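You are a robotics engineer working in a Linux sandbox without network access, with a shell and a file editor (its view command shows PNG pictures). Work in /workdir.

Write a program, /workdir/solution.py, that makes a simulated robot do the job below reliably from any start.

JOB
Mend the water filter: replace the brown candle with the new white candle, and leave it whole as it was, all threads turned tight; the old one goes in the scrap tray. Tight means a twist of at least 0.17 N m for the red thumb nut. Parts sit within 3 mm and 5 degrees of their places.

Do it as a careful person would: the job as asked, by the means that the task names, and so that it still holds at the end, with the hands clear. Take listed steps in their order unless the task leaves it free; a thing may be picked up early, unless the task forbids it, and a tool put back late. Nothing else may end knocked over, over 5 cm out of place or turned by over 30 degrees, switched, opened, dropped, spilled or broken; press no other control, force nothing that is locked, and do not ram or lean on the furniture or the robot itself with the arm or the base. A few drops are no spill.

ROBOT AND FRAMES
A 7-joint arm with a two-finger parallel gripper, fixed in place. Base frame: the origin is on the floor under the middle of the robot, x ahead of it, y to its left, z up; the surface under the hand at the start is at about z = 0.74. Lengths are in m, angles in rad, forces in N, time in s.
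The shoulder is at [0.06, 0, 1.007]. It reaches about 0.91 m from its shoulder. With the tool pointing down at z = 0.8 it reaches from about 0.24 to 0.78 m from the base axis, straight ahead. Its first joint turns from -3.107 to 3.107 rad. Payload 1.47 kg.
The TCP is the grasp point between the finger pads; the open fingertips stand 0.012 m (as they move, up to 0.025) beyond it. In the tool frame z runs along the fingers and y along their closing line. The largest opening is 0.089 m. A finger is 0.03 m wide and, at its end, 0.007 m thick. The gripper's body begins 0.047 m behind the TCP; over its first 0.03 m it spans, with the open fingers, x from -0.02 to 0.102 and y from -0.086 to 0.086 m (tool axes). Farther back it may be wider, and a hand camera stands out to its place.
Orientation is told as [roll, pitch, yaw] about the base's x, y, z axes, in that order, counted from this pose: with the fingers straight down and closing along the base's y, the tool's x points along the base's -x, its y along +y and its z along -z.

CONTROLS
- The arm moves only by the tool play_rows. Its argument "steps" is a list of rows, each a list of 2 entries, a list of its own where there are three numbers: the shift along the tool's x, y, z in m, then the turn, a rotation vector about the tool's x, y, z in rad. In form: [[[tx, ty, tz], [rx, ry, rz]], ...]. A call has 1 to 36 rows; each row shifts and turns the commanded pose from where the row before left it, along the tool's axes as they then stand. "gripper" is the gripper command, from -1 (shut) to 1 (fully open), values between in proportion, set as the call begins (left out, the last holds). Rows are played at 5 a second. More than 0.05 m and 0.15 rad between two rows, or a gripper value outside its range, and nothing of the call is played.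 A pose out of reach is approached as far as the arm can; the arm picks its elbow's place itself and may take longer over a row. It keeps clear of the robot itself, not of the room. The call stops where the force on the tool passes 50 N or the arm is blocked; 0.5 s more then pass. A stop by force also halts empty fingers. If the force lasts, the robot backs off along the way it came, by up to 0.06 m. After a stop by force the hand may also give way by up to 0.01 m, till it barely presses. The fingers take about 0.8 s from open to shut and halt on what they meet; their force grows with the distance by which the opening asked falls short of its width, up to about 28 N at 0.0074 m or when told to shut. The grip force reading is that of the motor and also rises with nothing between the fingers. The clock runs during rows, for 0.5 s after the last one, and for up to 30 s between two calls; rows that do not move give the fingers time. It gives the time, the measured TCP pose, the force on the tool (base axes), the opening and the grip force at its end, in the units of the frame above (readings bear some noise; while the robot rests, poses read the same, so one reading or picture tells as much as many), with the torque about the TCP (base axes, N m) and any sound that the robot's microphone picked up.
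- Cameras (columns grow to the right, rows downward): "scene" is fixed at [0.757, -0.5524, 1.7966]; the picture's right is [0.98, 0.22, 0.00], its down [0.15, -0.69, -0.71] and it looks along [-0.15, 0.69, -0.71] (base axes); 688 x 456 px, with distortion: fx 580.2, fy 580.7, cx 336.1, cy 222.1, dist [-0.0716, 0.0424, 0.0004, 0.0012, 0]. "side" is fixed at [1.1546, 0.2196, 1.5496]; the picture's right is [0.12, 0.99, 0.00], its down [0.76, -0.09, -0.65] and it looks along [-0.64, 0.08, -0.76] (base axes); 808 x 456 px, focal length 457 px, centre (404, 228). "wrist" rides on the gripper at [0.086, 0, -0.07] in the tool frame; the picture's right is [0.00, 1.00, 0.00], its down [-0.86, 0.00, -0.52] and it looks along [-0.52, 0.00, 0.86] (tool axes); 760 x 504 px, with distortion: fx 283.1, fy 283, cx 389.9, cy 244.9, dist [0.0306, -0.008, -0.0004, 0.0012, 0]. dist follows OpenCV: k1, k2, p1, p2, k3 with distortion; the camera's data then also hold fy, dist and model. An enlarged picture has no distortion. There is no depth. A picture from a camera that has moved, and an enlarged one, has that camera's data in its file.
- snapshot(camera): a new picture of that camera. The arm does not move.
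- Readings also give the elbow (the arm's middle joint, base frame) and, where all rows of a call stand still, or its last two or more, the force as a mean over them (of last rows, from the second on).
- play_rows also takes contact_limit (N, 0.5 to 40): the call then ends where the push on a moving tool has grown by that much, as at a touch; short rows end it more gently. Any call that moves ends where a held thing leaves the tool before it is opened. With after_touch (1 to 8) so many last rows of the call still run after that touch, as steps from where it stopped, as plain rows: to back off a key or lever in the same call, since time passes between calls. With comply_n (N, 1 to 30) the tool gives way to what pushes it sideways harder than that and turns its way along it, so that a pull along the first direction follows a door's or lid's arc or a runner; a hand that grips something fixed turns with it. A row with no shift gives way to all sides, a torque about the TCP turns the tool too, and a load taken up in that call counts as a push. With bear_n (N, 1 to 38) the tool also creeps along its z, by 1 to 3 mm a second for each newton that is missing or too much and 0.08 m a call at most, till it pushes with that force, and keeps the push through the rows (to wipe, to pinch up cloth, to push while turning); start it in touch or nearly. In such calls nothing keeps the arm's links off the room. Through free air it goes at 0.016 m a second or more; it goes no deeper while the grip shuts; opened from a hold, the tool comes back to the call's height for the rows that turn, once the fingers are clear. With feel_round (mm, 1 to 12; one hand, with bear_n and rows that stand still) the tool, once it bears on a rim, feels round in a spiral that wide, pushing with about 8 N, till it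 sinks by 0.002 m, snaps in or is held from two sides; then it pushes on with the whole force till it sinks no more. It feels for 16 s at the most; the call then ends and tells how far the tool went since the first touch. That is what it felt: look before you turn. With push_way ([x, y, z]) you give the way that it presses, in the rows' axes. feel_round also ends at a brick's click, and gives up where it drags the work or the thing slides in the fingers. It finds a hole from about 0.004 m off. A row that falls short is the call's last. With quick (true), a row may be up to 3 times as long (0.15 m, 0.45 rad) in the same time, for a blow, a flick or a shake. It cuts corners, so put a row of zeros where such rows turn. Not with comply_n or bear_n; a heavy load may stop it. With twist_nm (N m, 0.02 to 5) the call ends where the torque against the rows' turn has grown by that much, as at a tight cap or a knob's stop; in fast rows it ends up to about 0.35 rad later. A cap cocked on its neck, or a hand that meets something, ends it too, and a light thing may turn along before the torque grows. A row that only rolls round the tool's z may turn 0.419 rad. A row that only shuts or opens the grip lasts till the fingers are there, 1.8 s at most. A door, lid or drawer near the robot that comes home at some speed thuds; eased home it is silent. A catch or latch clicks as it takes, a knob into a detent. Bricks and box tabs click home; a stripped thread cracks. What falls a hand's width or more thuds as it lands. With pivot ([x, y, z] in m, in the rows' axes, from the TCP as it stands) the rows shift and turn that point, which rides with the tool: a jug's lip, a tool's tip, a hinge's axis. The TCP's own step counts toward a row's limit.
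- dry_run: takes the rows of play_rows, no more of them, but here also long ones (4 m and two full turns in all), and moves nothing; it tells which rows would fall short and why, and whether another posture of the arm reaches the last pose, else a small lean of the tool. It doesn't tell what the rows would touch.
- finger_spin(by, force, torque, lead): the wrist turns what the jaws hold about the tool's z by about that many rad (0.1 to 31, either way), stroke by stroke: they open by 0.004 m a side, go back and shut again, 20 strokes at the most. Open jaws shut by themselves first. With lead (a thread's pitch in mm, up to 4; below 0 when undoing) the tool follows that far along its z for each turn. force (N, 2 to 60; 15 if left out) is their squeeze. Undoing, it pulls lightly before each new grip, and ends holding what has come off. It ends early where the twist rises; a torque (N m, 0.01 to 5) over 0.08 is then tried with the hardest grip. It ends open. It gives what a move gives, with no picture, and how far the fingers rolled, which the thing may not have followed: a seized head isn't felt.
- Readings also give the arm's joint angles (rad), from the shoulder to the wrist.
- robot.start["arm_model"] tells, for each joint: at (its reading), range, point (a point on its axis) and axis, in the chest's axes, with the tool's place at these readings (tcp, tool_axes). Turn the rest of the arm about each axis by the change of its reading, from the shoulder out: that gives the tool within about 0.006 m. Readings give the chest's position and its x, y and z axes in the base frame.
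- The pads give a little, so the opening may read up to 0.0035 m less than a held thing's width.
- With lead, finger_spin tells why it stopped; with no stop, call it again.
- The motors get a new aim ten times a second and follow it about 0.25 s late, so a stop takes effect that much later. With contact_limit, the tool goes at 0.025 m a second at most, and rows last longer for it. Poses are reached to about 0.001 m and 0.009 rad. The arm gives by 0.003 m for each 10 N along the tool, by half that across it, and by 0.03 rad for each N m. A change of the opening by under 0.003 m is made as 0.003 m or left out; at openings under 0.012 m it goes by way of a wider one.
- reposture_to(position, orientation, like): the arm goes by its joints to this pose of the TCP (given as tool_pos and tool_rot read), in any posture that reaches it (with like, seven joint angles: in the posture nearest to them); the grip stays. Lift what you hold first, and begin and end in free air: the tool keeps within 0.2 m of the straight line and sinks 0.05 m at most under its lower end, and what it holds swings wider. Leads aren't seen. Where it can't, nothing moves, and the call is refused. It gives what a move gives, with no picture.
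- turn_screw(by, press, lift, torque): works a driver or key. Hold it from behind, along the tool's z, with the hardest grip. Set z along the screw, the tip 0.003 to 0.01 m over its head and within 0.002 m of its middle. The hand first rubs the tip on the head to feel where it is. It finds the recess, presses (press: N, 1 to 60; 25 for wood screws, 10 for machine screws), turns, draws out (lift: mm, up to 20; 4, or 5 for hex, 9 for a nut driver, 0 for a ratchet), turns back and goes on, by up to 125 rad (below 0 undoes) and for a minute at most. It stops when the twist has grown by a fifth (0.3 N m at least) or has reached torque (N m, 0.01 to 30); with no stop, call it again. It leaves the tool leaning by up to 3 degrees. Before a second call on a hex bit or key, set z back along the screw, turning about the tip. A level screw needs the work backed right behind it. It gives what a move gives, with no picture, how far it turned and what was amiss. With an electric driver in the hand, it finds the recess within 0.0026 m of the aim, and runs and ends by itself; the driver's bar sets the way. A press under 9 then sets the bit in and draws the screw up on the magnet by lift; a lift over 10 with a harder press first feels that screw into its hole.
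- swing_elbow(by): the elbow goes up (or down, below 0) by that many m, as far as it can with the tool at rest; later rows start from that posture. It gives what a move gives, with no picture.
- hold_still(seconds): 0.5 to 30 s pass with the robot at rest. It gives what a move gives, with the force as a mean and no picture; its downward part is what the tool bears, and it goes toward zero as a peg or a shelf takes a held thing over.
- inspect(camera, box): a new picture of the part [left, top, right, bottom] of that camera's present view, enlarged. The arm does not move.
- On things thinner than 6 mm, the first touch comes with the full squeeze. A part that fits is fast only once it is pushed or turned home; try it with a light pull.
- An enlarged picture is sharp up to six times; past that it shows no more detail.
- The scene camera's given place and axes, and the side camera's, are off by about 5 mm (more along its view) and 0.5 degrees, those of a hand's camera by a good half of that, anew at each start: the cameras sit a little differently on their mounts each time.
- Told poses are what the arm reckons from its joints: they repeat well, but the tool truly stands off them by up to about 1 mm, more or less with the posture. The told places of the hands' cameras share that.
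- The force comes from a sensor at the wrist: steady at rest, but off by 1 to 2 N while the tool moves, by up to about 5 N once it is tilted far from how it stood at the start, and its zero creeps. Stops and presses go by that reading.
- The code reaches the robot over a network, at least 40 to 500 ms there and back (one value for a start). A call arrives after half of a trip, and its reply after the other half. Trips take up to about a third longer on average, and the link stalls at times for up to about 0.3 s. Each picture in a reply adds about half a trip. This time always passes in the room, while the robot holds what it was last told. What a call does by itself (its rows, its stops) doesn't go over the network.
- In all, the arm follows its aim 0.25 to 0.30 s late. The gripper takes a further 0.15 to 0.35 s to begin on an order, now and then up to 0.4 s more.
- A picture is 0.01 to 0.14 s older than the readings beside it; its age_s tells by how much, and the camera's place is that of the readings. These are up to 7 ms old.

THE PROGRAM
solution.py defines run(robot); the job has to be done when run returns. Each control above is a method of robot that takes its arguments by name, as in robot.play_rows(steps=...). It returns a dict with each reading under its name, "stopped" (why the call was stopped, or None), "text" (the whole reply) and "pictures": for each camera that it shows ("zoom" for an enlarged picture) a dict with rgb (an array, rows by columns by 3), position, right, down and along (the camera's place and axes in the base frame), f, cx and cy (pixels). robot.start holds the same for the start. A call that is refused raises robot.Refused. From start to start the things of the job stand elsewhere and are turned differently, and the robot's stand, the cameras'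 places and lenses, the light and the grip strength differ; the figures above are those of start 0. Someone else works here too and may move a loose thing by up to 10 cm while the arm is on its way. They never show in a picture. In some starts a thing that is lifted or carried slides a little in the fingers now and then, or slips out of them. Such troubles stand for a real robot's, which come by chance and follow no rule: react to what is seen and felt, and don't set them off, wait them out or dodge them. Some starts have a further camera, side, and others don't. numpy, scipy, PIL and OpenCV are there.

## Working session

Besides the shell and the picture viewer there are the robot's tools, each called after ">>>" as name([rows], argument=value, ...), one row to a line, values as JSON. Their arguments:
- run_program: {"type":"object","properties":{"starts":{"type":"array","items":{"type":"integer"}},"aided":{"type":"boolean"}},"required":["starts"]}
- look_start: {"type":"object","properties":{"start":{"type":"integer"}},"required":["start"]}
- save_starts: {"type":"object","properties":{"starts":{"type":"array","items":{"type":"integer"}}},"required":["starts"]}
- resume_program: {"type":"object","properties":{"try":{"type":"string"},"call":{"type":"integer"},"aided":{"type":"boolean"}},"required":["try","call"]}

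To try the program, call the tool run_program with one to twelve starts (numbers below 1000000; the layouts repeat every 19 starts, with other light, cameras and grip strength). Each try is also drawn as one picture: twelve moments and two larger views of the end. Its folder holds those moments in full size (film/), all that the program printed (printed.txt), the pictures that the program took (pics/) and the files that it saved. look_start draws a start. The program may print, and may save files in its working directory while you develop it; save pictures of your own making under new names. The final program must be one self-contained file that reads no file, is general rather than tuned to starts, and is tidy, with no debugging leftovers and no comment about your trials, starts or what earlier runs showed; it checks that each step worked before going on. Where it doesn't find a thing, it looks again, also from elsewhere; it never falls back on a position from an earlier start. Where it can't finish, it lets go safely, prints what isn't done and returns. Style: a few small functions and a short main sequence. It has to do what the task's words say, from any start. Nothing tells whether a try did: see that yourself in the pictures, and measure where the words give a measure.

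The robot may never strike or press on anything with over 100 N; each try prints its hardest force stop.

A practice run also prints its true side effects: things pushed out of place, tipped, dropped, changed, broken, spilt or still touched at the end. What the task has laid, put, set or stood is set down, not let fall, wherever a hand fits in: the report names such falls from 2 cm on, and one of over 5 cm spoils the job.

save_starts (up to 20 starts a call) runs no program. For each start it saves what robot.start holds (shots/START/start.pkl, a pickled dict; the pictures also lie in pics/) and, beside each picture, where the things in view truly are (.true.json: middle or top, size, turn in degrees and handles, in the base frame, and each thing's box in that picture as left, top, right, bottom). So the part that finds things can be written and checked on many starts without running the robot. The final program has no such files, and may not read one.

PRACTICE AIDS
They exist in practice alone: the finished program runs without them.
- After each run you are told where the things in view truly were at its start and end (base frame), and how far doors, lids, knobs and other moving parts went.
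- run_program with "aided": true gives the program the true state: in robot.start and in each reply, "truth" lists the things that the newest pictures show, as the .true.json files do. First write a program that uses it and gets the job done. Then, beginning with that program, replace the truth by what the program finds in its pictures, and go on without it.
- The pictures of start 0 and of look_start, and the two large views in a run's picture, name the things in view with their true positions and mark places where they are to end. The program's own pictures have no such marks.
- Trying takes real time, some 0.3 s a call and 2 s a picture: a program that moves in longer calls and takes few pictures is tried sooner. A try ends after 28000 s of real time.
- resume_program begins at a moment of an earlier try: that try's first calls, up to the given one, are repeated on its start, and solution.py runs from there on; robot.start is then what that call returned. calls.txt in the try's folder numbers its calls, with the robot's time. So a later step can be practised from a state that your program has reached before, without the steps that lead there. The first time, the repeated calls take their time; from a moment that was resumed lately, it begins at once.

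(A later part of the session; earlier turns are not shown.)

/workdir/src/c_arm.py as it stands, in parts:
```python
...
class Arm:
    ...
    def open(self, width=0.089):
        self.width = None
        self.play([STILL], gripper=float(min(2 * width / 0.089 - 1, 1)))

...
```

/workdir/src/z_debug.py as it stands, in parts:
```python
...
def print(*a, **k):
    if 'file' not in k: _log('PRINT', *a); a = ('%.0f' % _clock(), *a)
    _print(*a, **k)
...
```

>>> run_program(starts=[0,1,2,3,4,5,8,9], aided=true)

```text
start 0: the program ran to its end; ended at 653 s after 351 calls; force stops 0; side effects: none; picture: runs/017_start0/film.png
truly, at the start (base frame, m): filter base middle [0.61, 0.288, 0.814], turned -49.0 degrees; white candle middle [0.502, 0.402, 0.78], turned -48.0 degrees; filter housing middle [0.616, 0.293, 0.821], turned -49.0 degrees; red thumb nut middle [0.586, 0.328, 0.88], turned -49.0 degrees; red thumb nut middle [0.646, 0.258, 0.88], turned -49.0 degrees; brown candle middle [0.616, 0.293, 0.81], turned -49.0 degrees; scrap tray top [0.789, 0.212, 0.744], turned -29.0 degrees; milk powder sachet middle [0.536, 0.212, 0.748], turned -50.0 degrees
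truly, at the end (base frame, m): filter base middle [0.61, 0.288, 0.814], turned -49.0 degrees; white candle middle [0.502, 0.402, 0.78], turned -48.0 degrees; filter housing middle [0.696, 0.119, 0.768], turned -145.0 degrees; red thumb nut middle [0.49, 0.286, 0.747], turned 104.0 degrees; red thumb nut middle [0.45, 0.344, 0.747], turned -151.0 degrees; brown candle middle [0.616, 0.293, 0.81], turned -49.0 degrees; scrap tray top [0.79, 0.214, 0.744], turned -28.0 degrees; scrap tray middle [0.79, 0.214, 0.751], turned -28.0 degrees; milk powder sachet middle [0.536, 0.212, 0.748], turned -50.0 degrees; crank cap middle [0.986, 0.28, 0.747], turned 38.0 degrees; can of kidney beans middle [0.867, 0.459, 0.908], turned 65.0 degrees
truly, parts that move: locking tongue turns from 0 (shut) to 60 (open) degrees: -6 at the start, -6 to -6 on the way, -6 at the end; locking tab turns from 0 (shut) to 90 (open) degrees: -0 at the start, -0 to -0 on the way, -0 at the end; cardboard box lid turns from 0 (shut) to 180 (open) degrees: 179.5 at the start, 179.5 to 179.5 on the way, 179.5 at the end; tuck flap turns from 0 (shut) to 90 (open) degrees: 3 at the start, 3 to 3 on the way, 3 at the end; lamp shade turns from -50 (shut) to 40 (open) degrees: 0 at the start, 0 to 0 on the way, 0 at the end
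166 The left nut: injected drop nut high. Trying again.
341 The housing: injected drop housing topple. Trying again.
371 The housing: it is no longer where it was. Trying again.
406 The housing: it is no longer where it was. Trying again.
441 The housing: it is no longer where it was. Trying again.
476 The housing: it is no longer where it was. Trying again.
510 The housing: it is no longer where it was. Trying again.
543 The housing: it is no longer where it was. Trying again.
577 The housing: it is no longer where it was. Trying again.
614 The housing: it is no longer where it was. Trying again.
647 The housing: it is no longer where it was. Trying again.
651 Stopped: the housing would not go to its place. Not done: take off the housing, put the brown candle in the tray, put on the white candle, put on the housing, put on the left nut, put on the right nut, run down the left nut, run down the right nut, tighten the left nut, tighten the right nut, tighten the left nut, tighten the right nut, check the filter.

start 1: the program ran to its end; ended at 551 s after 286 calls; force stops 0; side effects: none; picture: runs/017_start1/film.png
truly, at the start (base frame, m): filter base middle [0.566, 0.185, 0.814], turned -42.0 degrees; white candle middle [0.488, 0.342, 0.78], turned -69.0 degrees; filter housing middle [0.572, 0.191, 0.821], turned -42.0 degrees; red thumb nut middle [0.537, 0.222, 0.88], turned -42.0 degrees; red thumb nut middle [0.606, 0.16, 0.88], turned -42.0 degrees; brown candle middle [0.572, 0.191, 0.81], turned -42.0 degrees; scrap tray top [0.748, 0.057, 0.744], turned -22.0 degrees; milk powder sachet middle [0.503, 0.1, 0.748], turned -42.0 degrees
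truly, at the end (base frame, m): filter base middle [0.566, 0.185, 0.814], turned -42.0 degrees; white candle middle [0.488, 0.342, 0.78], turned -69.0 degrees; filter housing middle [0.369, 0.235, 0.768], turned 33.0 degrees; red thumb nut middle [0.648, 0.093, 0.747], turned -173.0 degrees; red thumb nut middle [0.565, 0.342, 0.747], turned -29.0 degrees; brown candle middle [0.571, 0.191, 0.81], turned -42.0 degrees; scrap tray top [0.748, 0.057, 0.744], turned -22.0 degrees; milk powder sachet middle [0.503, 0.1, 0.748], turned -42.0 degrees; water filter leaflet middle [0.553, 0.523, 0.883], turned -41.0 degrees; scrap tray middle [0.748, 0.057, 0.751], turned -22.0 degrees
truly, parts that move: locking tongue turns from 0 (shut) to 60 (open) degrees: -6 at the start, -6 to -6 on the way, -6 at the end; locking tab turns from 0 (shut) to 90 (open) degrees: -0 at the start, -0 to -0 on the way, -0 at the end; cardboard box lid turns from 0 (shut) to 180 (open) degrees: 179.5 at the start, 179.5 to 179.5 on the way, 179.5 at the end; tuck flap turns from 0 (shut) to 90 (open) degrees: 3 at the start, 3 to 3 on the way, 3 at the end; lamp shade turns from -50 (shut) to 40 (open) degrees: 0 at the start, 0 to 0 on the way, 0 at the end
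173 The left nut: injected drop nut high. Trying again.
382 The housing: injected drop housing topple. Trying again.
413 The housing: it is no longer where it was. Trying again.
430 The housing: it is no longer where it was. Trying again.
446 The housing: it is no longer where it was. Trying again.
461 The housing: it is no longer where it was. Trying again.
477 The housing: it is no longer where it was. Trying again.
492 The housing: it is no longer where it was. Trying again.
507 The housing: it is no longer where it was. Trying again.
522 The housing: it is no longer where it was. Trying again.
544 The housing: the fingers met something on their way. Trying again.
549 Stopped: the housing would not go to its place. Not done: take off the housing, put the brown candle in the tray, put on the white candle, put on the housing, put on the left nut, put on the right nut, run down the left nut, run down the right nut, tighten the left nut, tighten the right nut, tighten the left nut, tighten the right nut, check the filter.

start 2: the program ran to its end; ended at 1186 s after 586 calls; force stops 0; side effects: none; picture: runs/017_start2/film.png
truly, at the start (base frame, m): filter base middle [0.615, 0.326, 0.814], turned -45.0 degrees; white candle middle [0.477, 0.384, 0.78], turned -47.0 degrees; filter housing middle [0.621, 0.331, 0.821], turned -45.0 degrees; red thumb nut middle [0.588, 0.364, 0.88], turned -45.0 degrees; red thumb nut middle [0.653, 0.299, 0.88], turned -45.0 degrees; brown candle middle [0.621, 0.331, 0.81], turned -45.0 degrees; scrap tray top [0.727, 0.224, 0.744], turned -44.0 degrees; milk powder sachet middle [0.513, 0.244, 0.748], turned -57.0 degrees
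truly, at the end (base frame, m): filter base middle [0.615, 0.326, 0.814], turned -45.0 degrees; white candle middle [0.477, 0.385, 0.78], turned -47.0 degrees; filter housing middle [0.601, 0.153, 0.783], turned -45.0 degrees; red thumb nut middle [0.457, 0.456, 0.747], turned 97.0 degrees; red thumb nut middle [0.456, 0.305, 0.747], turned 57.0 degrees; brown candle middle [0.621, 0.331, 0.81], turned -45.0 degrees; scrap tray top [0.727, 0.224, 0.744], turned -44.0 degrees; milk powder sachet middle [0.513, 0.244, 0.748], turned -57.0 degrees; scrap tray middle [0.727, 0.224, 0.751], turned -44.0 degrees; can of kidney beans middle [0.831, 0.494, 0.908], turned 65.0 degrees; crank cap middle [0.951, 0.315, 0.747], turned 38.0 degrees
truly, parts that move: locking tongue turns from 0 (shut) to 60 (open) degrees: -6 at the start, -6 to -6 on the way, -6 at the end; locking tab turns from 0 (shut) to 90 (open) degrees: -0 at the start, -0 to -0 on the way, -0 at the end; cardboard box lid turns from 0 (shut) to 180 (open) degrees: 179.5 at the start, 179.5 to 179.5 on the way, 179.5 at the end; tuck flap turns from 0 (shut) to 90 (open) degrees: 3 at the start, 3 to 3 on the way, 3 at the end; lamp shade turns from -50 (shut) to 40 (open) degrees: 0 at the start, 0 to 0 on the way, 0 at the end; lamp button slides from 0 (shut) to 3 (open) mm: -0 at the start, -0 to -0 on the way, -0 at the end; lamp gooseneck turns from -70 (shut) to 70 (open) degrees: -0 at the start, -0 to -0 on the way, -0 at the end
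191 The left nut: injected drop nut high. Trying again.
339 The left nut: it is no longer where it was. Trying again.
558 The left nut: the fingers met something on their way. Trying again.
593 The left nut: the fingers met something on their way. Trying again.
627 The left nut: the fingers met something on their way. Trying again.
661 The left nut: the fingers met something on their way. Trying again.
910 The housing: injected drop housing topple. Trying again.
962 The housing: the fingers met something on their way. Trying again.
989 The housing: the fingers met something on their way. Trying again.
1016 The housing: the fingers met something on their way. Trying again.
1043 The housing: the fingers met something on their way. Trying again.
1070 The housing: the fingers met something on their way. Trying again.
1098 The housing: the fingers met something on their way. Trying again.
1125 The housing: the fingers met something on their way. Trying again.
1152 The housing: the fingers met something on their way. Trying again.
1180 The housing: the fingers met something on their way. Trying again.
1184 Stopped: the housing would not go to its place. Not done: take off the housing, put the brown candle in the tray, put on the white candle, put on the housing, put on the left nut, put on the right nut, run down the left nut, run down the right nut, tighten the left nut, tighten the right nut, tighten the left nut, tighten the right nut, check the filter.

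start 3: the program ran to its end; ended at 504 s after 262 calls; force stops 0; side effects: none; picture: runs/017_start3/film.png
truly, at the start (base frame, m): filter base middle [0.575, 0.161, 0.814], turned -45.0 degrees; white candle middle [0.469, 0.345, 0.78], turned -18.0 degrees; filter housing middle [0.581, 0.167, 0.821], turned -45.0 degrees; red thumb nut middle [0.549, 0.199, 0.88], turned -45.0 degrees; red thumb nut middle [0.613, 0.134, 0.88], turned -45.0 degrees; brown candle middle [0.581, 0.167, 0.81], turned -45.0 degrees; scrap tray top [0.742, 0.034, 0.744], turned -44.0 degrees; milk powder sachet middle [0.507, 0.08, 0.748], turned -46.0 degrees
truly, at the end (base frame, m): filter base middle [0.576, 0.161, 0.814], turned -45.0 degrees; white candle middle [0.469, 0.345, 0.78], turned -18.0 degrees; filter housing middle [0.434, 0.248, 0.783], turned -45.0 degrees; red thumb nut middle [0.459, 0.149, 0.747], turned -172.0 degrees; red thumb nut middle [0.6, 0.025, 0.747], turned 86.0 degrees; brown candle middle [0.581, 0.167, 0.81], turned -45.0 degrees; scrap tray top [0.742, 0.034, 0.744], turned -44.0 degrees; lamp shade middle [0.327, 0.7, 0.979], turned to 0.0 degrees (shut -50.0, open 40.0); lamp gooseneck middle [0.265, 0.735, 0.967], turned to -0.0 degrees (shut -70.0, open 70.0); water filter leaflet middle [0.517, 0.479, 0.883], turned -47.0 degrees; lamp neck middle [0.217, 0.765, 0.913], turned to 0.2 degrees (shut -35.0, open 30.0); lamp button middle [0.19, 0.718, 0.766], slid to -0.0 (shut 0.0, open 0.003)
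truly, parts that move: locking tongue turns from 0 (shut) to 60 (open) degrees: -6 at the start, -6 to -6 on the way, -6 at the end; locking tab turns from 0 (shut) to 90 (open) degrees: -0 at the start, -0 to -0 on the way, -0 at the end; cardboard box lid turns from 0 (shut) to 180 (open) degrees: 179.5 at the start, 179.5 to 179.5 on the way, 179.5 at the end; tuck flap turns from 0 (shut) to 90 (open) degrees: 3 at the start, 3 to 3 on the way, 3 at the end; lamp shade turns from -50 (shut) to 40 (open) degrees: 0 at the start, 0 to 0 on the way, 0 at the end; lamp gooseneck turns from -70 (shut) to 70 (open) degrees: -0 at the start, -0 to -0 on the way, -0 at the end; lamp neck turns from -35 (shut) to 30 (open) degrees: 0.2 at the start, 0.2 to 0.2 on the way, 0.2 at the end; lamp button slides from 0 (shut) to 3 (open) mm: -0 at the start, -0 to -0 on the way, -0 at the end
161 The left nut: injected drop nut high. Trying again.
347 The housing: injected drop housing topple. Trying again.
395 The housing: the fingers met something on their way. Trying again.
502 Stopped: the housing is nowhere to be seen. Not done: take off the housing, put the brown candle in the tray, put on the white candle, put on the housing, put on the left nut, put on the right nut, run down the left nut, run down the right nut, tighten the left nut, tighten the right nut, tighten the left nut, tighten the right nut, check the filter.

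start 4: the program ran to its end; ended at 573 s after 281 calls; force stops 0; side effects: none; picture: runs/017_start4/film.png
truly, at the start (base frame, m): filter base middle [0.465, 0.294, 0.814], turned -41.0 degrees; white candle middle [0.375, 0.466, 0.78], turned -22.0 degrees; filter housing middle [0.47, 0.299, 0.821], turned -41.0 degrees; red thumb nut middle [0.435, 0.33, 0.88], turned -41.0 degrees; red thumb nut middle [0.504, 0.269, 0.88], turned -41.0 degrees; brown candle middle [0.47, 0.299, 0.81], turned -41.0 degrees; scrap tray top [0.667, 0.252, 0.744], turned -30.0 degrees
truly, at the end (base frame, m): filter base middle [0.465, 0.293, 0.814], turned -41.0 degrees; white candle middle [0.376, 0.472, 0.78], turned -24.0 degrees; filter housing middle [0.356, 0.422, 0.768], turned -106.0 degrees; red thumb nut middle [0.548, 0.196, 0.747], turned 167.0 degrees; red thumb nut middle [0.565, 0.36, 0.747], turned 34.0 degrees; brown candle middle [0.47, 0.299, 0.81], turned -41.0 degrees; scrap tray top [0.667, 0.252, 0.744], turned -30.0 degrees; water filter leaflet middle [0.481, 0.629, 0.883], turned -46.0 degrees; milk powder sachet middle [0.402, 0.207, 0.748], turned -41.0 degrees; scrap tray middle [0.667, 0.252, 0.751], turned -30.0 degrees; can of kidney beans middle [0.761, 0.494, 0.908], turned 65.0 degrees; lamp shade middle [0.256, 0.842, 0.979], turned to 0.0 degrees (shut -50.0, open 40.0); milk powder sachet middle [0.536, 0.798, 0.769], turned -54.0 degrees; locking tongue middle [0.755, 0.611, 1.017], turned to -6.0 degrees (shut 0.0, open 60.0)
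truly, parts that move: locking tongue turns from 0 (shut) to 60 (open) degrees: -6 at the start, -6 to -6 on the way, -6 at the end; locking tab turns from 0 (shut) to 90 (open) degrees: -0 at the start, -0 to -0 on the way, -0 at the end; cardboard box lid turns from 0 (shut) to 180 (open) degrees: 179.5 at the start, 179.5 to 179.5 on the way, 179.5 at the end; tuck flap turns from 0 (shut) to 90 (open) degrees: 3 at the start, 3 to 3 on the way, 3 at the end; lamp shade turns from -50 (shut) to 40 (open) degrees: 0 at the start, 0 to 0 on the way, 0 at the end
167 The left nut: injected drop nut high. Trying again.
365 The housing: injected drop housing topple. Trying again.
397 The housing: it is no longer where it was. Trying again.
419 The housing: it is no longer where it was. Trying again.
440 The housing: it is no longer where it was. Trying again.
461 The housing: it is no longer where it was. Trying again.
483 The housing: it is no longer where it was. Trying again.
504 The housing: it is no longer where it was. Trying again.
524 The housing: it is no longer where it was. Trying again.
546 The housing: it is no longer where it was. Trying again.
567 The housing: it is no longer where it was. Trying again.
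572 Stopped: the housing would not go to its place. Not done: take off the housing, put the brown candle in the tray, put on the white candle, put on the housing, put on the left nut, put on the right nut, run down the left nut, run down the right nut, tighten the left nut, tighten the right nut, tighten the left nut, tighten the right nut, check the filter.

start 5: the program ran to its end; ended at 908 s after 437 calls; force stops 0; side effects: wf bowl was dropped, not set down; wf candle was dropped, not set down; picture: runs/017_start5/film.png
truly, at the start (base frame, m): filter base middle [0.529, 0.314, 0.814], turned -37.0 degrees; white candle middle [0.382, 0.466, 0.78], turned -55.0 degrees; filter housing middle [0.534, 0.32, 0.821], turned -37.0 degrees; red thumb nut middle [0.497, 0.347, 0.88], turned -37.0 degrees; red thumb nut middle [0.571, 0.292, 0.88], turned -37.0 degrees; brown candle middle [0.534, 0.32, 0.81], turned -37.0 degrees; scrap tray top [0.657, 0.215, 0.744], turned -45.0 degrees; milk powder sachet middle [0.474, 0.223, 0.748], turned -37.0 degrees; water filter leaflet middle [0.455, 0.659, 0.883], turned -44.0 degrees
truly, at the end (base frame, m): filter base middle [0.529, 0.313, 0.814], turned -37.0 degrees; white candle middle [0.533, 0.32, 0.81], turned -28.0 degrees; filter housing middle [0.534, 0.32, 0.821], turned -36.0 degrees; red thumb nut middle [0.496, 0.347, 0.886], turned 67.0 degrees; red thumb nut middle [0.57, 0.292, 0.886], turned 134.0 degrees; brown candle middle [0.656, 0.215, 0.784], turned -7.0 degrees; scrap tray top [0.657, 0.215, 0.744], turned -45.0 degrees; milk powder sachet middle [0.474, 0.222, 0.748], turned -37.0 degrees; scrap tray middle [0.657, 0.215, 0.751], turned -45.0 degrees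; can of kidney beans middle [0.796, 0.529, 0.908], turned 65.0 degrees; water filter leaflet middle [0.455, 0.659, 0.883], turned -44.0 degrees; locking tab middle [0.799, 0.637, 1.001], turned to -0.0 degrees (shut 0.0, open 90.0); tall cardboard box middle [0.858, 0.575, 0.885], turned -45.0 degrees; locking tongue middle [0.79, 0.646, 1.017], turned to -6.0 degrees (shut 0.0, open 60.0); crank cap middle [0.916, 0.35, 0.747], turned 38.0 degrees; peanut bag middle [0.876, 0.594, 0.902], turned -45.0 degrees
truly, parts that move: locking tongue turns from 0 (shut) to 60 (open) degrees: -6 at the start, -6 to -6 on the way, -6 at the end; locking tab turns from 0 (shut) to 90 (open) degrees: -0 at the start, -0 to -0 on the way, -0 at the end; cardboard box lid turns from 0 (shut) to 180 (open) degrees: 179.5 at the start, 179.5 to 179.5 on the way, 179.5 at the end; tuck flap turns from 0 (shut) to 90 (open) degrees: 3 at the start, 3 to 3 on the way, 3 at the end; lamp shade turns from -50 (shut) to 40 (open) degrees: 0 at the start, 0 to 0 on the way, 0 at the end; lamp gooseneck turns from -70 (shut) to 70 (open) degrees: -0 at the start, -0 to -0 on the way, -0 at the end; lamp neck turns from -35 (shut) to 30 (open) degrees: 0.2 at the start, 0.2 to 0.2 on the way, 0.2 at the end
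360 The right nut: injected drop nut side. Trying again.
404 The right nut: the fingers met something on their way. Trying again.
619 The housing: injected drop housing high. Trying again.
732 The white candle: injected drop white over base. Trying again.
788 The housing: injected drop housing over base. Trying again.
903 Stopped: test ends. Not done: run down the left nut, run down the right nut, tighten the left nut, tighten the right nut, tighten the left nut, tighten the right nut, check the filter.

start 8: the program ran to its end; ended at 971 s after 577 calls; force stops 0; side effects: wf clogged was dropped, not set down; picture: runs/017_start8/film.png
truly, at the start (base frame, m): filter base middle [0.562, 0.274, 0.814], turned -39.0 degrees; white candle middle [0.464, 0.39, 0.78], turned -21.0 degrees; filter housing middle [0.567, 0.28, 0.821], turned -39.0 degrees; red thumb nut middle [0.531, 0.309, 0.88], turned -39.0 degrees; red thumb nut middle [0.602, 0.251, 0.88], turned -39.0 degrees; brown candle middle [0.567, 0.28, 0.81], turned -39.0 degrees; scrap tray top [0.692, 0.13, 0.744], turned -42.0 degrees; lamp shade middle [0.362, 0.807, 0.979], turned to 0.0 degrees (shut -50.0, open 40.0); lamp gooseneck middle [0.3, 0.841, 0.967], turned to -0.0 degrees (shut -70.0, open 70.0); lamp neck middle [0.252, 0.871, 0.913], turned to 0.2 degrees (shut -35.0, open 30.0)
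truly, at the end (base frame, m): filter base middle [0.562, 0.274, 0.814], turned -39.0 degrees; white candle middle [0.567, 0.281, 0.81], turned -10.0 degrees; filter housing middle [0.566, 0.28, 0.821], turned -39.0 degrees; red thumb nut middle [0.531, 0.309, 0.886], turned -144.0 degrees; red thumb nut middle [0.445, 0.447, 0.747], turned -48.0 degrees; brown candle middle [0.688, 0.133, 0.784], turned -38.0 degrees; scrap tray top [0.692, 0.13, 0.744], turned -42.0 degrees; water filter leaflet middle [0.55, 0.566, 0.883], turned -45.0 degrees; milk powder sachet middle [0.503, 0.186, 0.748], turned -39.0 degrees; lamp shade middle [0.362, 0.807, 0.979], turned to 0.0 degrees (shut -50.0, open 40.0); milk powder sachet middle [0.642, 0.763, 0.769], turned -54.0 degrees; milk powder sachet middle [0.641, 0.764, 0.752], turned -55.0 degrees; can of kidney beans middle [0.867, 0.459, 0.908], turned 65.0 degrees; lunch box lid middle [0.663, 0.796, 0.802], turned -54.0 degrees; lunch box middle [0.664, 0.796, 0.771], turned -54.0 degrees; locking tongue middle [0.861, 0.575, 1.017], turned to -6.0 degrees (shut 0.0, open 60.0)
truly, parts that move: lamp shade turns from -50 (shut) to 40 (open) degrees: 0 at the start, 0 to 0 on the way, 0 at the end; lamp gooseneck turns from -70 (shut) to 70 (open) degrees: -0 at the start, -0 to -0 on the way, -0 at the end; lamp neck turns from -35 (shut) to 30 (open) degrees: 0.2 at the start, 0.2 to 0.2 on the way, 0.2 at the end; locking tongue turns from 0 (shut) to 60 (open) degrees: -6 at the start, -6 to -6 on the way, -6 at the end; locking tab turns from 0 (shut) to 90 (open) degrees: -0 at the start, -0 to -0 on the way, -0 at the end; cardboard box lid turns from 0 (shut) to 180 (open) degrees: 179.5 at the start, 179.5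 to 179.5 on the way, 179.5 at the end; lamp button slides from 0 (shut) to 3 (open) mm: -0 at the start, -0 to -0 on the way, -0 at the end; tuck flap turns from 0 (shut) to 90 (open) degrees: 3 at the start, 3 to 3 on the way, 3 at the end
161 The left nut: injected drop nut high. Trying again.
349 The housing: injected drop housing topple. Trying again.
456 The brown candle: injected drop brown over tray. Trying again.
516 The white candle: injected drop white topple. Trying again.
596 The housing: it slipped in the fingers. Trying again.
738 The right nut: injected drop nut over base. Trying again.
778 The right nut: the fingers met something on their way. Trying again.
801 The right nut: the fingers met something on their way. Trying again.
824 The right nut: the fingers met something on their way. Trying again.
847 The right nut: the fingers met something on their way. Trying again.
870 The right nut: the fingers met something on their way. Trying again.
893 The right nut: the fingers met something on their way. Trying again.
916 The right nut: the fingers met something on their way. Trying again.
939 The right nut: the fingers met something on their way. Trying again.
962 The right nut: the fingers met something on their way. Trying again.
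967 Stopped: the right nut would not go to its place. Not done: put on the right nut, run down the left nut, run down the right nut, tighten the left nut, tighten the right nut, tighten the left nut, tighten the right nut, check the filter.

start 9: the program ran to its end; ended at 705 s after 335 calls; force stops 0; side effects: none; picture: runs/017_start9/film.png
truly, at the start (base frame, m): filter base middle [0.538, 0.328, 0.814], turned -43.0 degrees; white candle middle [0.436, 0.442, 0.78], turned -49.0 degrees; filter housing middle [0.543, 0.333, 0.821], turned -43.0 degrees; red thumb nut middle [0.509, 0.365, 0.88], turned -43.0 degrees; red thumb nut middle [0.577, 0.302, 0.88], turned -43.0 degrees; brown candle middle [0.543, 0.333, 0.81], turned -43.0 degrees; scrap tray top [0.625, 0.178, 0.744], turned -56.0 degrees; milk powder sachet middle [0.473, 0.243, 0.748], turned -43.0 degrees; scrap tray middle [0.625, 0.178, 0.751], turned -56.0 degrees
truly, at the end (base frame, m): filter base middle [0.538, 0.328, 0.814], turned -43.0 degrees; white candle middle [0.436, 0.442, 0.78], turned -49.0 degrees; filter housing middle [0.352, 0.463, 0.783], turned -42.0 degrees; red thumb nut middle [0.448, 0.535, 0.747], turned -170.0 degrees; red thumb nut middle [0.404, 0.371, 0.747], turned -147.0 degrees; brown candle middle [0.543, 0.333, 0.81], turned -43.0 degrees; scrap tray top [0.625, 0.178, 0.744], turned -56.0 degrees; water filter leaflet middle [0.49, 0.641, 0.883], turned -39.0 degrees; milk powder sachet middle [0.473, 0.243, 0.748], turned -43.0 degrees; lamp shade middle [0.327, 0.842, 0.979], turned to 0.0 degrees (shut -50.0, open 40.0); lamp gooseneck middle [0.265, 0.876, 0.967], turned to -0.0 degrees (shut -70.0, open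 70.0); scrap tray middle [0.625, 0.178, 0.751], turned -56.0 degrees
truly, parts that move: locking tongue turns from 0 (shut) to 60 (open) degrees: -6 at the start, -6 to -6 on the way, -6 at the end; locking tab turns from 0 (shut) to 90 (open) degrees: -0 at the start, -0 to -0 on the way, -0 at the end; lamp shade turns from -50 (shut) to 40 (open) degrees: 0 at the start, 0 to 0 on the way, 0 at the end; lamp gooseneck turns from -70 (shut) to 70 (open) degrees: -0 at the start, -0 to -0 on the way, -0 at the end
178 The left nut: injected drop nut high. Trying again.
381 The housing: injected drop housing topple. Trying again.
461 The housing: the fingers met something on their way. Trying again.
490 The housing: the fingers met something on their way. Trying again.
521 The housing: the fingers met something on their way. Trying again.
551 The housing: the fingers met something on their way. Trying again.
580 The housing: the fingers met something on their way. Trying again.
610 The housing: the fingers met something on their way. Trying again.
640 The housing: the fingers met something on their way. Trying again.
669 The housing: the fingers met something on their way. Trying again.
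698 The housing: the fingers met something on their way. Trying again.
703 Stopped: the housing would not go to its place. Not done: take off the housing, put the brown candle in the tray, put on the white candle, put on the housing, put on the left nut, put on the right nut, run down the left nut, run down the right nut, tighten the left nut, tighten the right nut, tighten the left nut, tighten the right nut, check the filter.
```

```bash
cd /workdir; for s in 0 1 2 3 4 5 8 9; do grep INJECT runs/017_start$s/log.txt | cut -c1-200; done; for s in 0 2 9; do echo == $s; grep -A17 "INJECT housing" runs/017_start$s/log.txt | cut -c1-170; done; echo == 8;  grep -A22 "INJECT nut over" runs/017_start8/log.txt | cut -c1-170; echo == 2;  grep -A62 "INJECT nut high" runs/017_start2/log.txt | cut -c1-170
```

```text
 166.3    INJECT nut high [0.492 0.284 0.935] [('red thumb nut', [0.49, 0.286, 0.747], 0), ('red thumb nut', [0.646, 0.258, 0.88], 0)]
 341.3    INJECT housing topple [0.654 0.127 0.999] [('filter housing', [0.696, 0.119, 0.768], 90)]
 173.3    INJECT nut high [0.648 0.092 0.935] [('red thumb nut', [0.648, 0.093, 0.747], 0), ('red thumb nut', [0.606, 0.16, 0.88], 0)]
 382.3    INJECT housing topple [0.428 0.26  0.998] [('filter housing', [0.369, 0.235, 0.768], 90)]
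 190.8    INJECT nut high [0.479 0.32  0.935] [('red thumb nut', [0.35, 0.379, 0.752], 90), ('red thumb nut', [0.653, 0.299, 0.88], 0)]
 910.5    INJECT housing topple [0.6   0.152 0.998] [('filter housing', [0.605, 0.149, 0.783], 71)]
 160.7    INJECT nut high [0.46  0.148 0.935] [('red thumb nut', [0.459, 0.149, 0.747], 0), ('red thumb nut', [0.613, 0.134, 0.88], 0)]
 346.6    INJECT housing topple [0.445 0.248 0.997] [('filter housing', [0.438, 0.254, 0.784], 70)]
 167.2    INJECT nut high [0.548 0.196 0.934] [('red thumb nut', [0.548, 0.196, 0.747], 0), ('red thumb nut', [0.504, 0.269, 0.88], 0)]
 364.9    INJECT housing topple [0.329 0.376 0.998] [('filter housing', [0.356, 0.422, 0.768], 90)]
 360.5    INJECT nut side [0.311 0.497 0.934] [('red thumb nut', [0.472, 0.449, 0.747], 0), ('red thumb nut', [0.328, 0.467, 0.747], 180)]
 618.9    INJECT housing high [0.376 0.368 0.999] [('filter housing', [0.377, 0.369, 0.791], 0)]
 732.2    INJECT white over base [0.534 0.32  0.983] [('white candle', [0.534, 0.32, 0.81], 0), ('brown candle', [0.656, 0.215, 0.784], 0)]
 788.5    INJECT housing over base [0.532 0.317 0.999] [('filter housing', [0.534, 0.32, 0.821], 0)]
 160.8    INJECT nut high [0.444 0.324 0.935] [('red thumb nut', [0.442, 0.331, 0.747], 0), ('red thumb nut', [0.602, 0.251, 0.88], 0)]
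 349.3    INJECT housing topple [0.376 0.441 0.997] [('filter housing', [0.334, 0.403, 0.768], 90)]
 455.7    INJECT brown over tray [0.692 0.13  0.982] [('white candle', [0.466, 0.389, 0.78], 0), ('brown candle', [0.688, 0.133, 0.784], 0)]
 516.1   INJECT white topple [0.466 0.388 0.982] [('white candle', [0.441, 0.413, 0.78], 0), ('brown candle', [0.688, 0.133, 0.784], 0)]
 738.0    INJECT nut over base [0.573 0.295 0.934] [('red thumb nut', [0.531, 0.309, 0.886], 0), ('red thumb nut', [0.445, 0.447, 0.747], 180), ('peanut bag', [0.946, 0.523, 0.902], 0)]
 177.6    INJECT nut high [0.417 0.376 0.935] [('red thumb nut', [0.448, 0.535, 0.747], 0), ('red thumb nut', [0.577, 0.302, 0.88], 0)]
 381.0    INJECT housing topple [0.34  0.467 0.997] [('filter housing', [0.351, 0.455, 0.783], 71)]
== 0
 341.3    INJECT housing topple [0.654 0.127 0.999] [('filter housing', [0.696, 0.119, 0.768], 90)]
 341.3   PRINT The housing: injected drop housing topple. Trying again.
 341.3   back_off 
 344.5   search housing 
 347.7    best blue+glass 9 0.1s 0.81 (0.6702 0.1637 0.7680 y0.55 t1.57) d027
 359.0    best blue+glass 38 0.8s 0.65 (0.6661 0.1594 0.7763 y0.61 t1.68) d028
 359.0    best blue+glass 35 0.6s 0.36 (0.6719 0.1638 0.7680 y0.55 t1.57) d029
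 359.0    best blue+glass 3 0.2s 0.35 (0.6705 0.1631 0.7690 y0.56 t1.57) d030
 359.0       true housing [-0.  -1.1  2.8] tilt 90 96
 359.0   pick housing 
 370.6    fit blue+glass 0.46 (0.6667 0.1606 0.7763 y0.61 t1.68) d [0.7 1.2 0. ] d031
 370.6   PRINT The housing: it is no longer where it was. Trying again.
 370.6   back_off 
 381.1   fit blue+glass 0.50 (0.6660 0.1596 0.7763 y0.61 t1.68) d [-0.1  0.2  0. ] d032
 381.1   search housing 
 382.8    best blue+glass 3 0.1s 0.84 (0.6690 0.1631 0.7680 y0.56 t1.57) d033
 395.0    best blue+glass 38 0.8s 0.59 (0.6659 0.1594 0.7800 y0.61 t1.72) d034
 395.0    best blue+glass 35 0.7s 0.30 (0.6674 0.1590 0.7680 y0.61 t1.57) d035
== 2
 910.5    INJECT housing topple [0.6   0.152 0.998] [('filter housing', [0.605, 0.149, 0.783], 71)]
 910.5   PRINT The housing: injected drop housing topple. Trying again.
 910.5   back_off 
 913.9   search housing 
 917.1    best blue+glass 9 0.1s 0.23 (0.6940 0.0173 0.7680 y-2.23 t1.57) d092
 925.2    best blue+glass 9 0.1s 0.23 (0.7035 0.5704 0.7680 y-0.82 t1.57) d093
 931.1    best blue+glass 9 0.1s 0.49 (0.5977 0.1622 0.7400 y2.25 t0.00) d094
 943.7    best blue+glass 58 0.9s 0.70 (0.5700 0.1810 0.7653 y2.33 t1.23) d095
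 943.7    best blue+glass 55 0.8s 0.21 (0.6714 0.0994 0.7400 y2.60 t0.00) d096
 943.7    best blue+glass 3 0.1s 0.09 (0.5978 0.1625 0.7518 y2.25 t0.00) d097
 943.7       true housing [-0.1 -1.8 -0.6] tilt 71 71
 943.7   pick housing 
 955.8    fit blue+glass 0.85 (0.5689 0.1820 0.7653 y2.34 t1.23) d [-1.1  1.   0. ] d098
 955.8       true housing [-1.1 -0.7 -0.6] tilt 71 71
 961.6    . 11 4 [0.615, 0.1385, 0.8113] j7 0.353 F [0.3, 1.4, 0.0] T 0.12 o 0.0759 0.1 stopped in row 9: the force on the tool changed by
 961.6   PRINT The housing: the fingers met something on their way. Trying again.
 961.6   back_off 
 971.6   fit blue+glass 0.57 (0.5695 0.1828 0.7653 y2.32 t1.23) d [0.5 0.8 0. ] d099
== 9
 381.0    INJECT housing topple [0.34  0.467 0.997] [('filter housing', [0.351, 0.455, 0.783], 71)]
 381.0   PRINT The housing: injected drop housing topple. Trying again.
 381.0   back_off 
 385.1   search housing 
 389.0    best blue+glass 12 0.2s 0.26 (0.3437 0.5124 0.7680 y0.89 t1.57) d027
 395.5    best blue+glass 9 0.2s 0.35 (0.6525 0.5962 0.7680 y-0.67 t1.57) d028
 404.6    best blue+glass 12 0.3s 0.38 (0.6271 0.6123 0.7888 y-0.91 t1.79) d029
 404.6    best blue+glass 9 0.3s 0.26 (0.6544 0.5920 0.7680 y-0.67 t1.57) d030
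 404.6    best blue+glass 3 0.1s 0.28 (0.6525 0.5958 0.7637 y-0.67 t1.57) d031
 411.0    best blue+glass 9 0.2s 0.20 (0.6653 0.5914 0.7680 y-0.66 t1.57) d032
 417.4    best blue+glass 9 0.2s 0.30 (0.2918 0.4201 0.7680 y2.04 t1.57) d033
 423.9    best blue+glass 0 0.0s 0.00 None 
 430.1    best blue+glass 6 0.1s 0.76 (0.4001 0.4065 0.7400 y2.30 t0.00) d034
 440.1    best blue+glass 62 1.1s 0.77 (0.3143 0.4871 0.7655 y2.44 t1.24) d035
 440.1    best blue+glass 59 1.0s 0.22 (0.3861 0.5189 0.7680 y-0.38 t1.57) d036
 440.1    best blue+glass 3 0.1s 0.05 (0.4001 0.4064 0.7535 y2.30 t0.00) d037
 440.1       true housing [ 0.1  0.2 -0.8] tilt 71 71
 440.1   pick housing 
== 8
 738.0    INJECT nut over base [0.573 0.295 0.934] [('red thumb nut', [0.531, 0.309, 0.886], 0), ('red thumb nut', [0.445, 0.447, 0.747], 180), ('peanut bag', [0.946, 0.5
 738.0   PRINT The right nut: injected drop nut over base. Trying again.
 738.0   back_off 
 742.2   search right nut 
 744.9    best red+brass 6 0.0s 0.00 (0.5331 0.2891 0.7517 y1.57 t1.57) d075
 750.6    best red+brass 3 0.1s 0.84 (0.4501 0.4332 0.7517 y2.98 t1.57) d076
 759.6    best red+brass 31 1.0s 0.70 (0.4468 0.4476 0.7527 y0.14 t2.98) d077
 759.6    best red+brass 28 0.9s 0.52 (0.4453 0.4480 0.7552 y-0.05 t3.14) d078
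 759.6    best red+brass 3 0.2s 0.12 (0.4466 0.4362 0.7532 y2.99 t1.57) d079
 759.6       true right nut [ 0.5  0.4 -1.8] tilt 180 171
 759.6   pick right nut 
 771.4    fit red+brass 0.73 (0.4484 0.4461 0.7527 y0.16 t2.98) d [ 1.6 -1.5  0. ] d080
 771.4       true right nut [ 2.1 -1.  -1.8] tilt 180 171
 777.6    . 10 4 [0.4414, 0.4522, 0.7676] j7 -0.85 F [-0.9, -1.4, 1.2] T 0.06 o 0.044 0.0 stopped in row 10: the force on the tool changed b
 777.6   PRINT The right nut: the fingers met something on their way. Trying again.
 777.6   back_off 
 784.9   fit red+brass 0.78 (0.4475 0.4474 0.7527 y0.10 t2.98) d [-0.9  1.3  0. ] d081
 784.9      true right nut [ 1.3  0.3 -1.8] tilt 180 171
 784.9   pick right nut 
 794.5    fit red+brass 0.72 (0.4486 0.4460 0.7527 y0.15 t2.98) d [ 1.1 -1.4  0. ] d082
 794.5       true right nut [ 2.4 -1.2 -1.8] tilt 180 171
 800.9    . 11 4 [0.4399, 0.4522, 0.7678] j7 -0.853 F [-0.5, -1.5, 1.0] T 0.05 o 0.0435 0.0 stopped in row 11: the force on the tool changed b
 800.9   PRINT The right nut: the fingers met something on their way. Trying again.
== 2
 190.8    INJECT nut high [0.479 0.32  0.935] [('red thumb nut', [0.35, 0.379, 0.752], 90), ('red thumb nut', [0.653, 0.299, 0.88], 0)]
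 190.8   PRINT The left nut: injected drop nut high. Trying again.
 190.8   back_off 
 194.1   search left nut 
 198.1    best red+brass 3 0.1s 0.82 (0.3520 0.3866 0.7517 y-0.43 t1.57) d016
 208.7    best red+brass 31 1.1s 0.80 (0.3531 0.3847 0.7498 y-0.44 t1.48) d017
 208.7    best red+brass 28 1.0s 0.72 (0.3538 0.3855 0.7517 y-0.47 t1.57) d018
 208.7    best red+brass 3 0.2s 0.73 (0.3533 0.3854 0.7504 y-0.43 t1.57) d019
 208.7       true left nut [-0.1 -1.2 -1.6] tilt 90 85
 208.7   pick left nut 
 220.0    fit red+brass 0.73 (0.3531 0.3841 0.7498 y-0.48 t1.48) d [ 0.  -0.6  0. ] d020
 220.0       true left nut [-0.3 -1.6 -1.6] tilt 90 85
 234.6   park (-0.0091 0.0000 -0.0196 y1.57 t1.48)
 237.7    best red+brass 9 0.3s 0.45 (-0.0084 0.0007 -0.0183 y1.55 t1.52) d021
 237.7       true left nut [-0.6 -2.4 -1.6] tilt 90 87
 251.2    . 7 3 [0.6025, 0.1915, 0.7687] j7 -0.309 F [0.2, 0.1, 0.3] T -0.01 o 0.0235 28.2 stopped in row 7: the force on the tool changed by
 251.2    release (-0.0084 0.0007 -0.0183 y1.55 t1.52)
 261.0   fit red+brass 0.43 (0.6094 0.2032 0.7509 y-0.97 t1.57) d [-1.2  7.   0. ] d022
 261.0   search left nut 
 262.9    best red+brass 9 0.1s 0.84 (0.5933 0.1937 0.7517 y2.17 t1.57) d023
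 275.4    best red+brass 31 1.1s 0.76 (0.6085 0.2021 0.7502 y-0.99 t1.49) d024
 275.4    best red+brass 28 0.9s 0.67 (0.6095 0.2022 0.7517 y-1.03 t1.57) d025
 275.4    best red+brass 3 0.2s 0.34 (0.5936 0.1921 0.7508 y2.16 t1.57) d026
 275.4       true left nut [ 0.2 -1.2 -1.2] tilt 90 85
 275.4   pick left nut 
 286.2    fit red+brass 0.74 (0.6080 0.2024 0.7502 y-0.98 t1.49) d [-0.6  0.3  0. ] d027
 286.2       true left nut [-0.3 -0.9 -1.2] tilt 90 85
 301.2   park (-0.0105 -0.0000 -0.0189 y1.56 t1.49)
 303.5    best red+brass 9 0.3s 0.43 (-0.0105 0.0040 -0.0256 y1.50 t1.09) d028
 303.5       true left nut [ 2.5 -2.7 -5.5] tilt 90 62
 316.3    release (-0.0105 0.0040 -0.0256 y1.50 t1.09)
 324.6   fit red+brass 0.68 (0.6031 0.2184 0.7514 y-0.47 t1.57) d [-0.8  4.   0. ] d029
 324.6      true left nut [ 0.6  0.6 -0.6] tilt 90 90
 324.6   pick left nut 
 339.4    fit red+brass 0.00 (0.6031 0.2184 0.7514 y-0.47 t1.57) d [0. 0. 0.] d030
 339.4   PRINT The left nut: it is no longer where it was. Trying again.
 339.4   back_off 
 351.1   fit red+brass 0.00 (0.6031 0.2184 0.7514 y-0.47 t1.57) d [0. 0. 0.] d031
 351.1   search left nut 
 353.0    best red+brass 9 0.1s 0.84 (0.5634 0.1658 0.7517 y-0.60 t1.57) d032
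 364.7    best red+brass 31 1.0s 0.47 (0.5648 0.1642 0.7500 y-0.60 t1.56) d033
 364.7    best red+brass 28 0.9s 0.53 (0.5650 0.1640 0.7517 y-0.62 t1.57) d034
 364.7    best red+brass 3 0.2s 0.46 (0.5647 0.1644 0.7500 y-0.60 t1.57) d035
 372.6    best red+brass 3 0.1s 0.83 (0.5660 0.1634 0.7517 y-0.61 t1.57) d036
 382.4    best red+brass 31 1.0s 0.48 (0.5647 0.1643 0.7504 y-0.61 t1.56) d037
 382.4    best red+brass 28 0.9s 0.45 (0.5650 0.1642 0.7517 y-0.61 t1.57) d038
 382.4    best red+brass 3 0.2s 0.48 (0.5649 0.1642 0.7505 y-0.61 t1.57) d039
 389.0    best red+brass 3 0.1s 0.81 (0.5501 0.1556 0.7517 y1.97 t1.57) d040
 400.5    best red+brass 31 1.1s 0.48 (0.5648 0.1642 0.7500 y-0.60 t1.57) d041
 400.5    best red+brass 28 0.9s 0.45 (0.5651 0.1642 0.7517 y-0.61 t1.57) d042
 400.5    best red+brass 3 0.2s 0.12 (0.5514 0.1539 0.7500 y1.97 t1.57) d043
 408.5    best red+brass 0 0.0s 0.00 None 
 415.6    best red+brass 3 0.1s 0.84 (0.5630 0.1657 0.7517 y-0.58 t1.57) d044
 427.1    best red+brass 31 1.1s 0.41 (0.5650 0.1645 0.7512 y-0.60 t1.52) d045
 427.1    best red+brass 28 1.0s 0.45 (0.5650 0.1642 0.7517 y-0.62 t1.57) d046
 427.1    best red+brass 3 0.2s 0.43 (0.5647 0.1646 0.7508 y-0.57 t1.57) d047
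 435.3    best red+brass 3 0.1s 0.57 (0.5663 0.1637 0.7517 y-0.56 t1.57) d048
 443.1    best red+brass 31 1.2s 0.48 (0.5649 0.1642 0.7503 y-0.60 t1.56) d049
 443.1    best red+brass 28 1.0s 0.45 (0.5651 0.1642 0.7517 y-0.61 t1.57) d050
 443.1    best red+brass 3 0.2s 0.43 (0.5649 0.1646 0.7508 y-0.57 t1.57) d051
 449.9    best red+brass 3 0.1s 0.81 (0.5525 0.1515 0.7517 y2.40 t1.57) d052
 462.6    best red+brass 31 1.1s 0.48 (0.5646 0.1642 0.7501 y-0.61 t1.58) d053
 462.6    best red+brass 28 0.9s 0.46 (0.5649 0.1643 0.7517 y-0.60 t1.57) d054
```

```bash
cd /workdir && python3 - <<'E'
from PIL import Image
import glob
fs=[glob.glob(f'runs/017_start{s}/{d}_*')[0] for s,d in ((8,'d078'),(2,'d018'),(2,'d034'))]
ims=[Image.open(f) for f in fs]; print([i.size for i in ims])
W=Image.new('RGB',(1200,3*398))
for k,i in enumerate(ims): W.paste(i.resize((1200,398)),(0,398*k))
W.save('w/m.png')
E
```

```text
[(1520, 505), (1520, 505), (1520, 505)]
```

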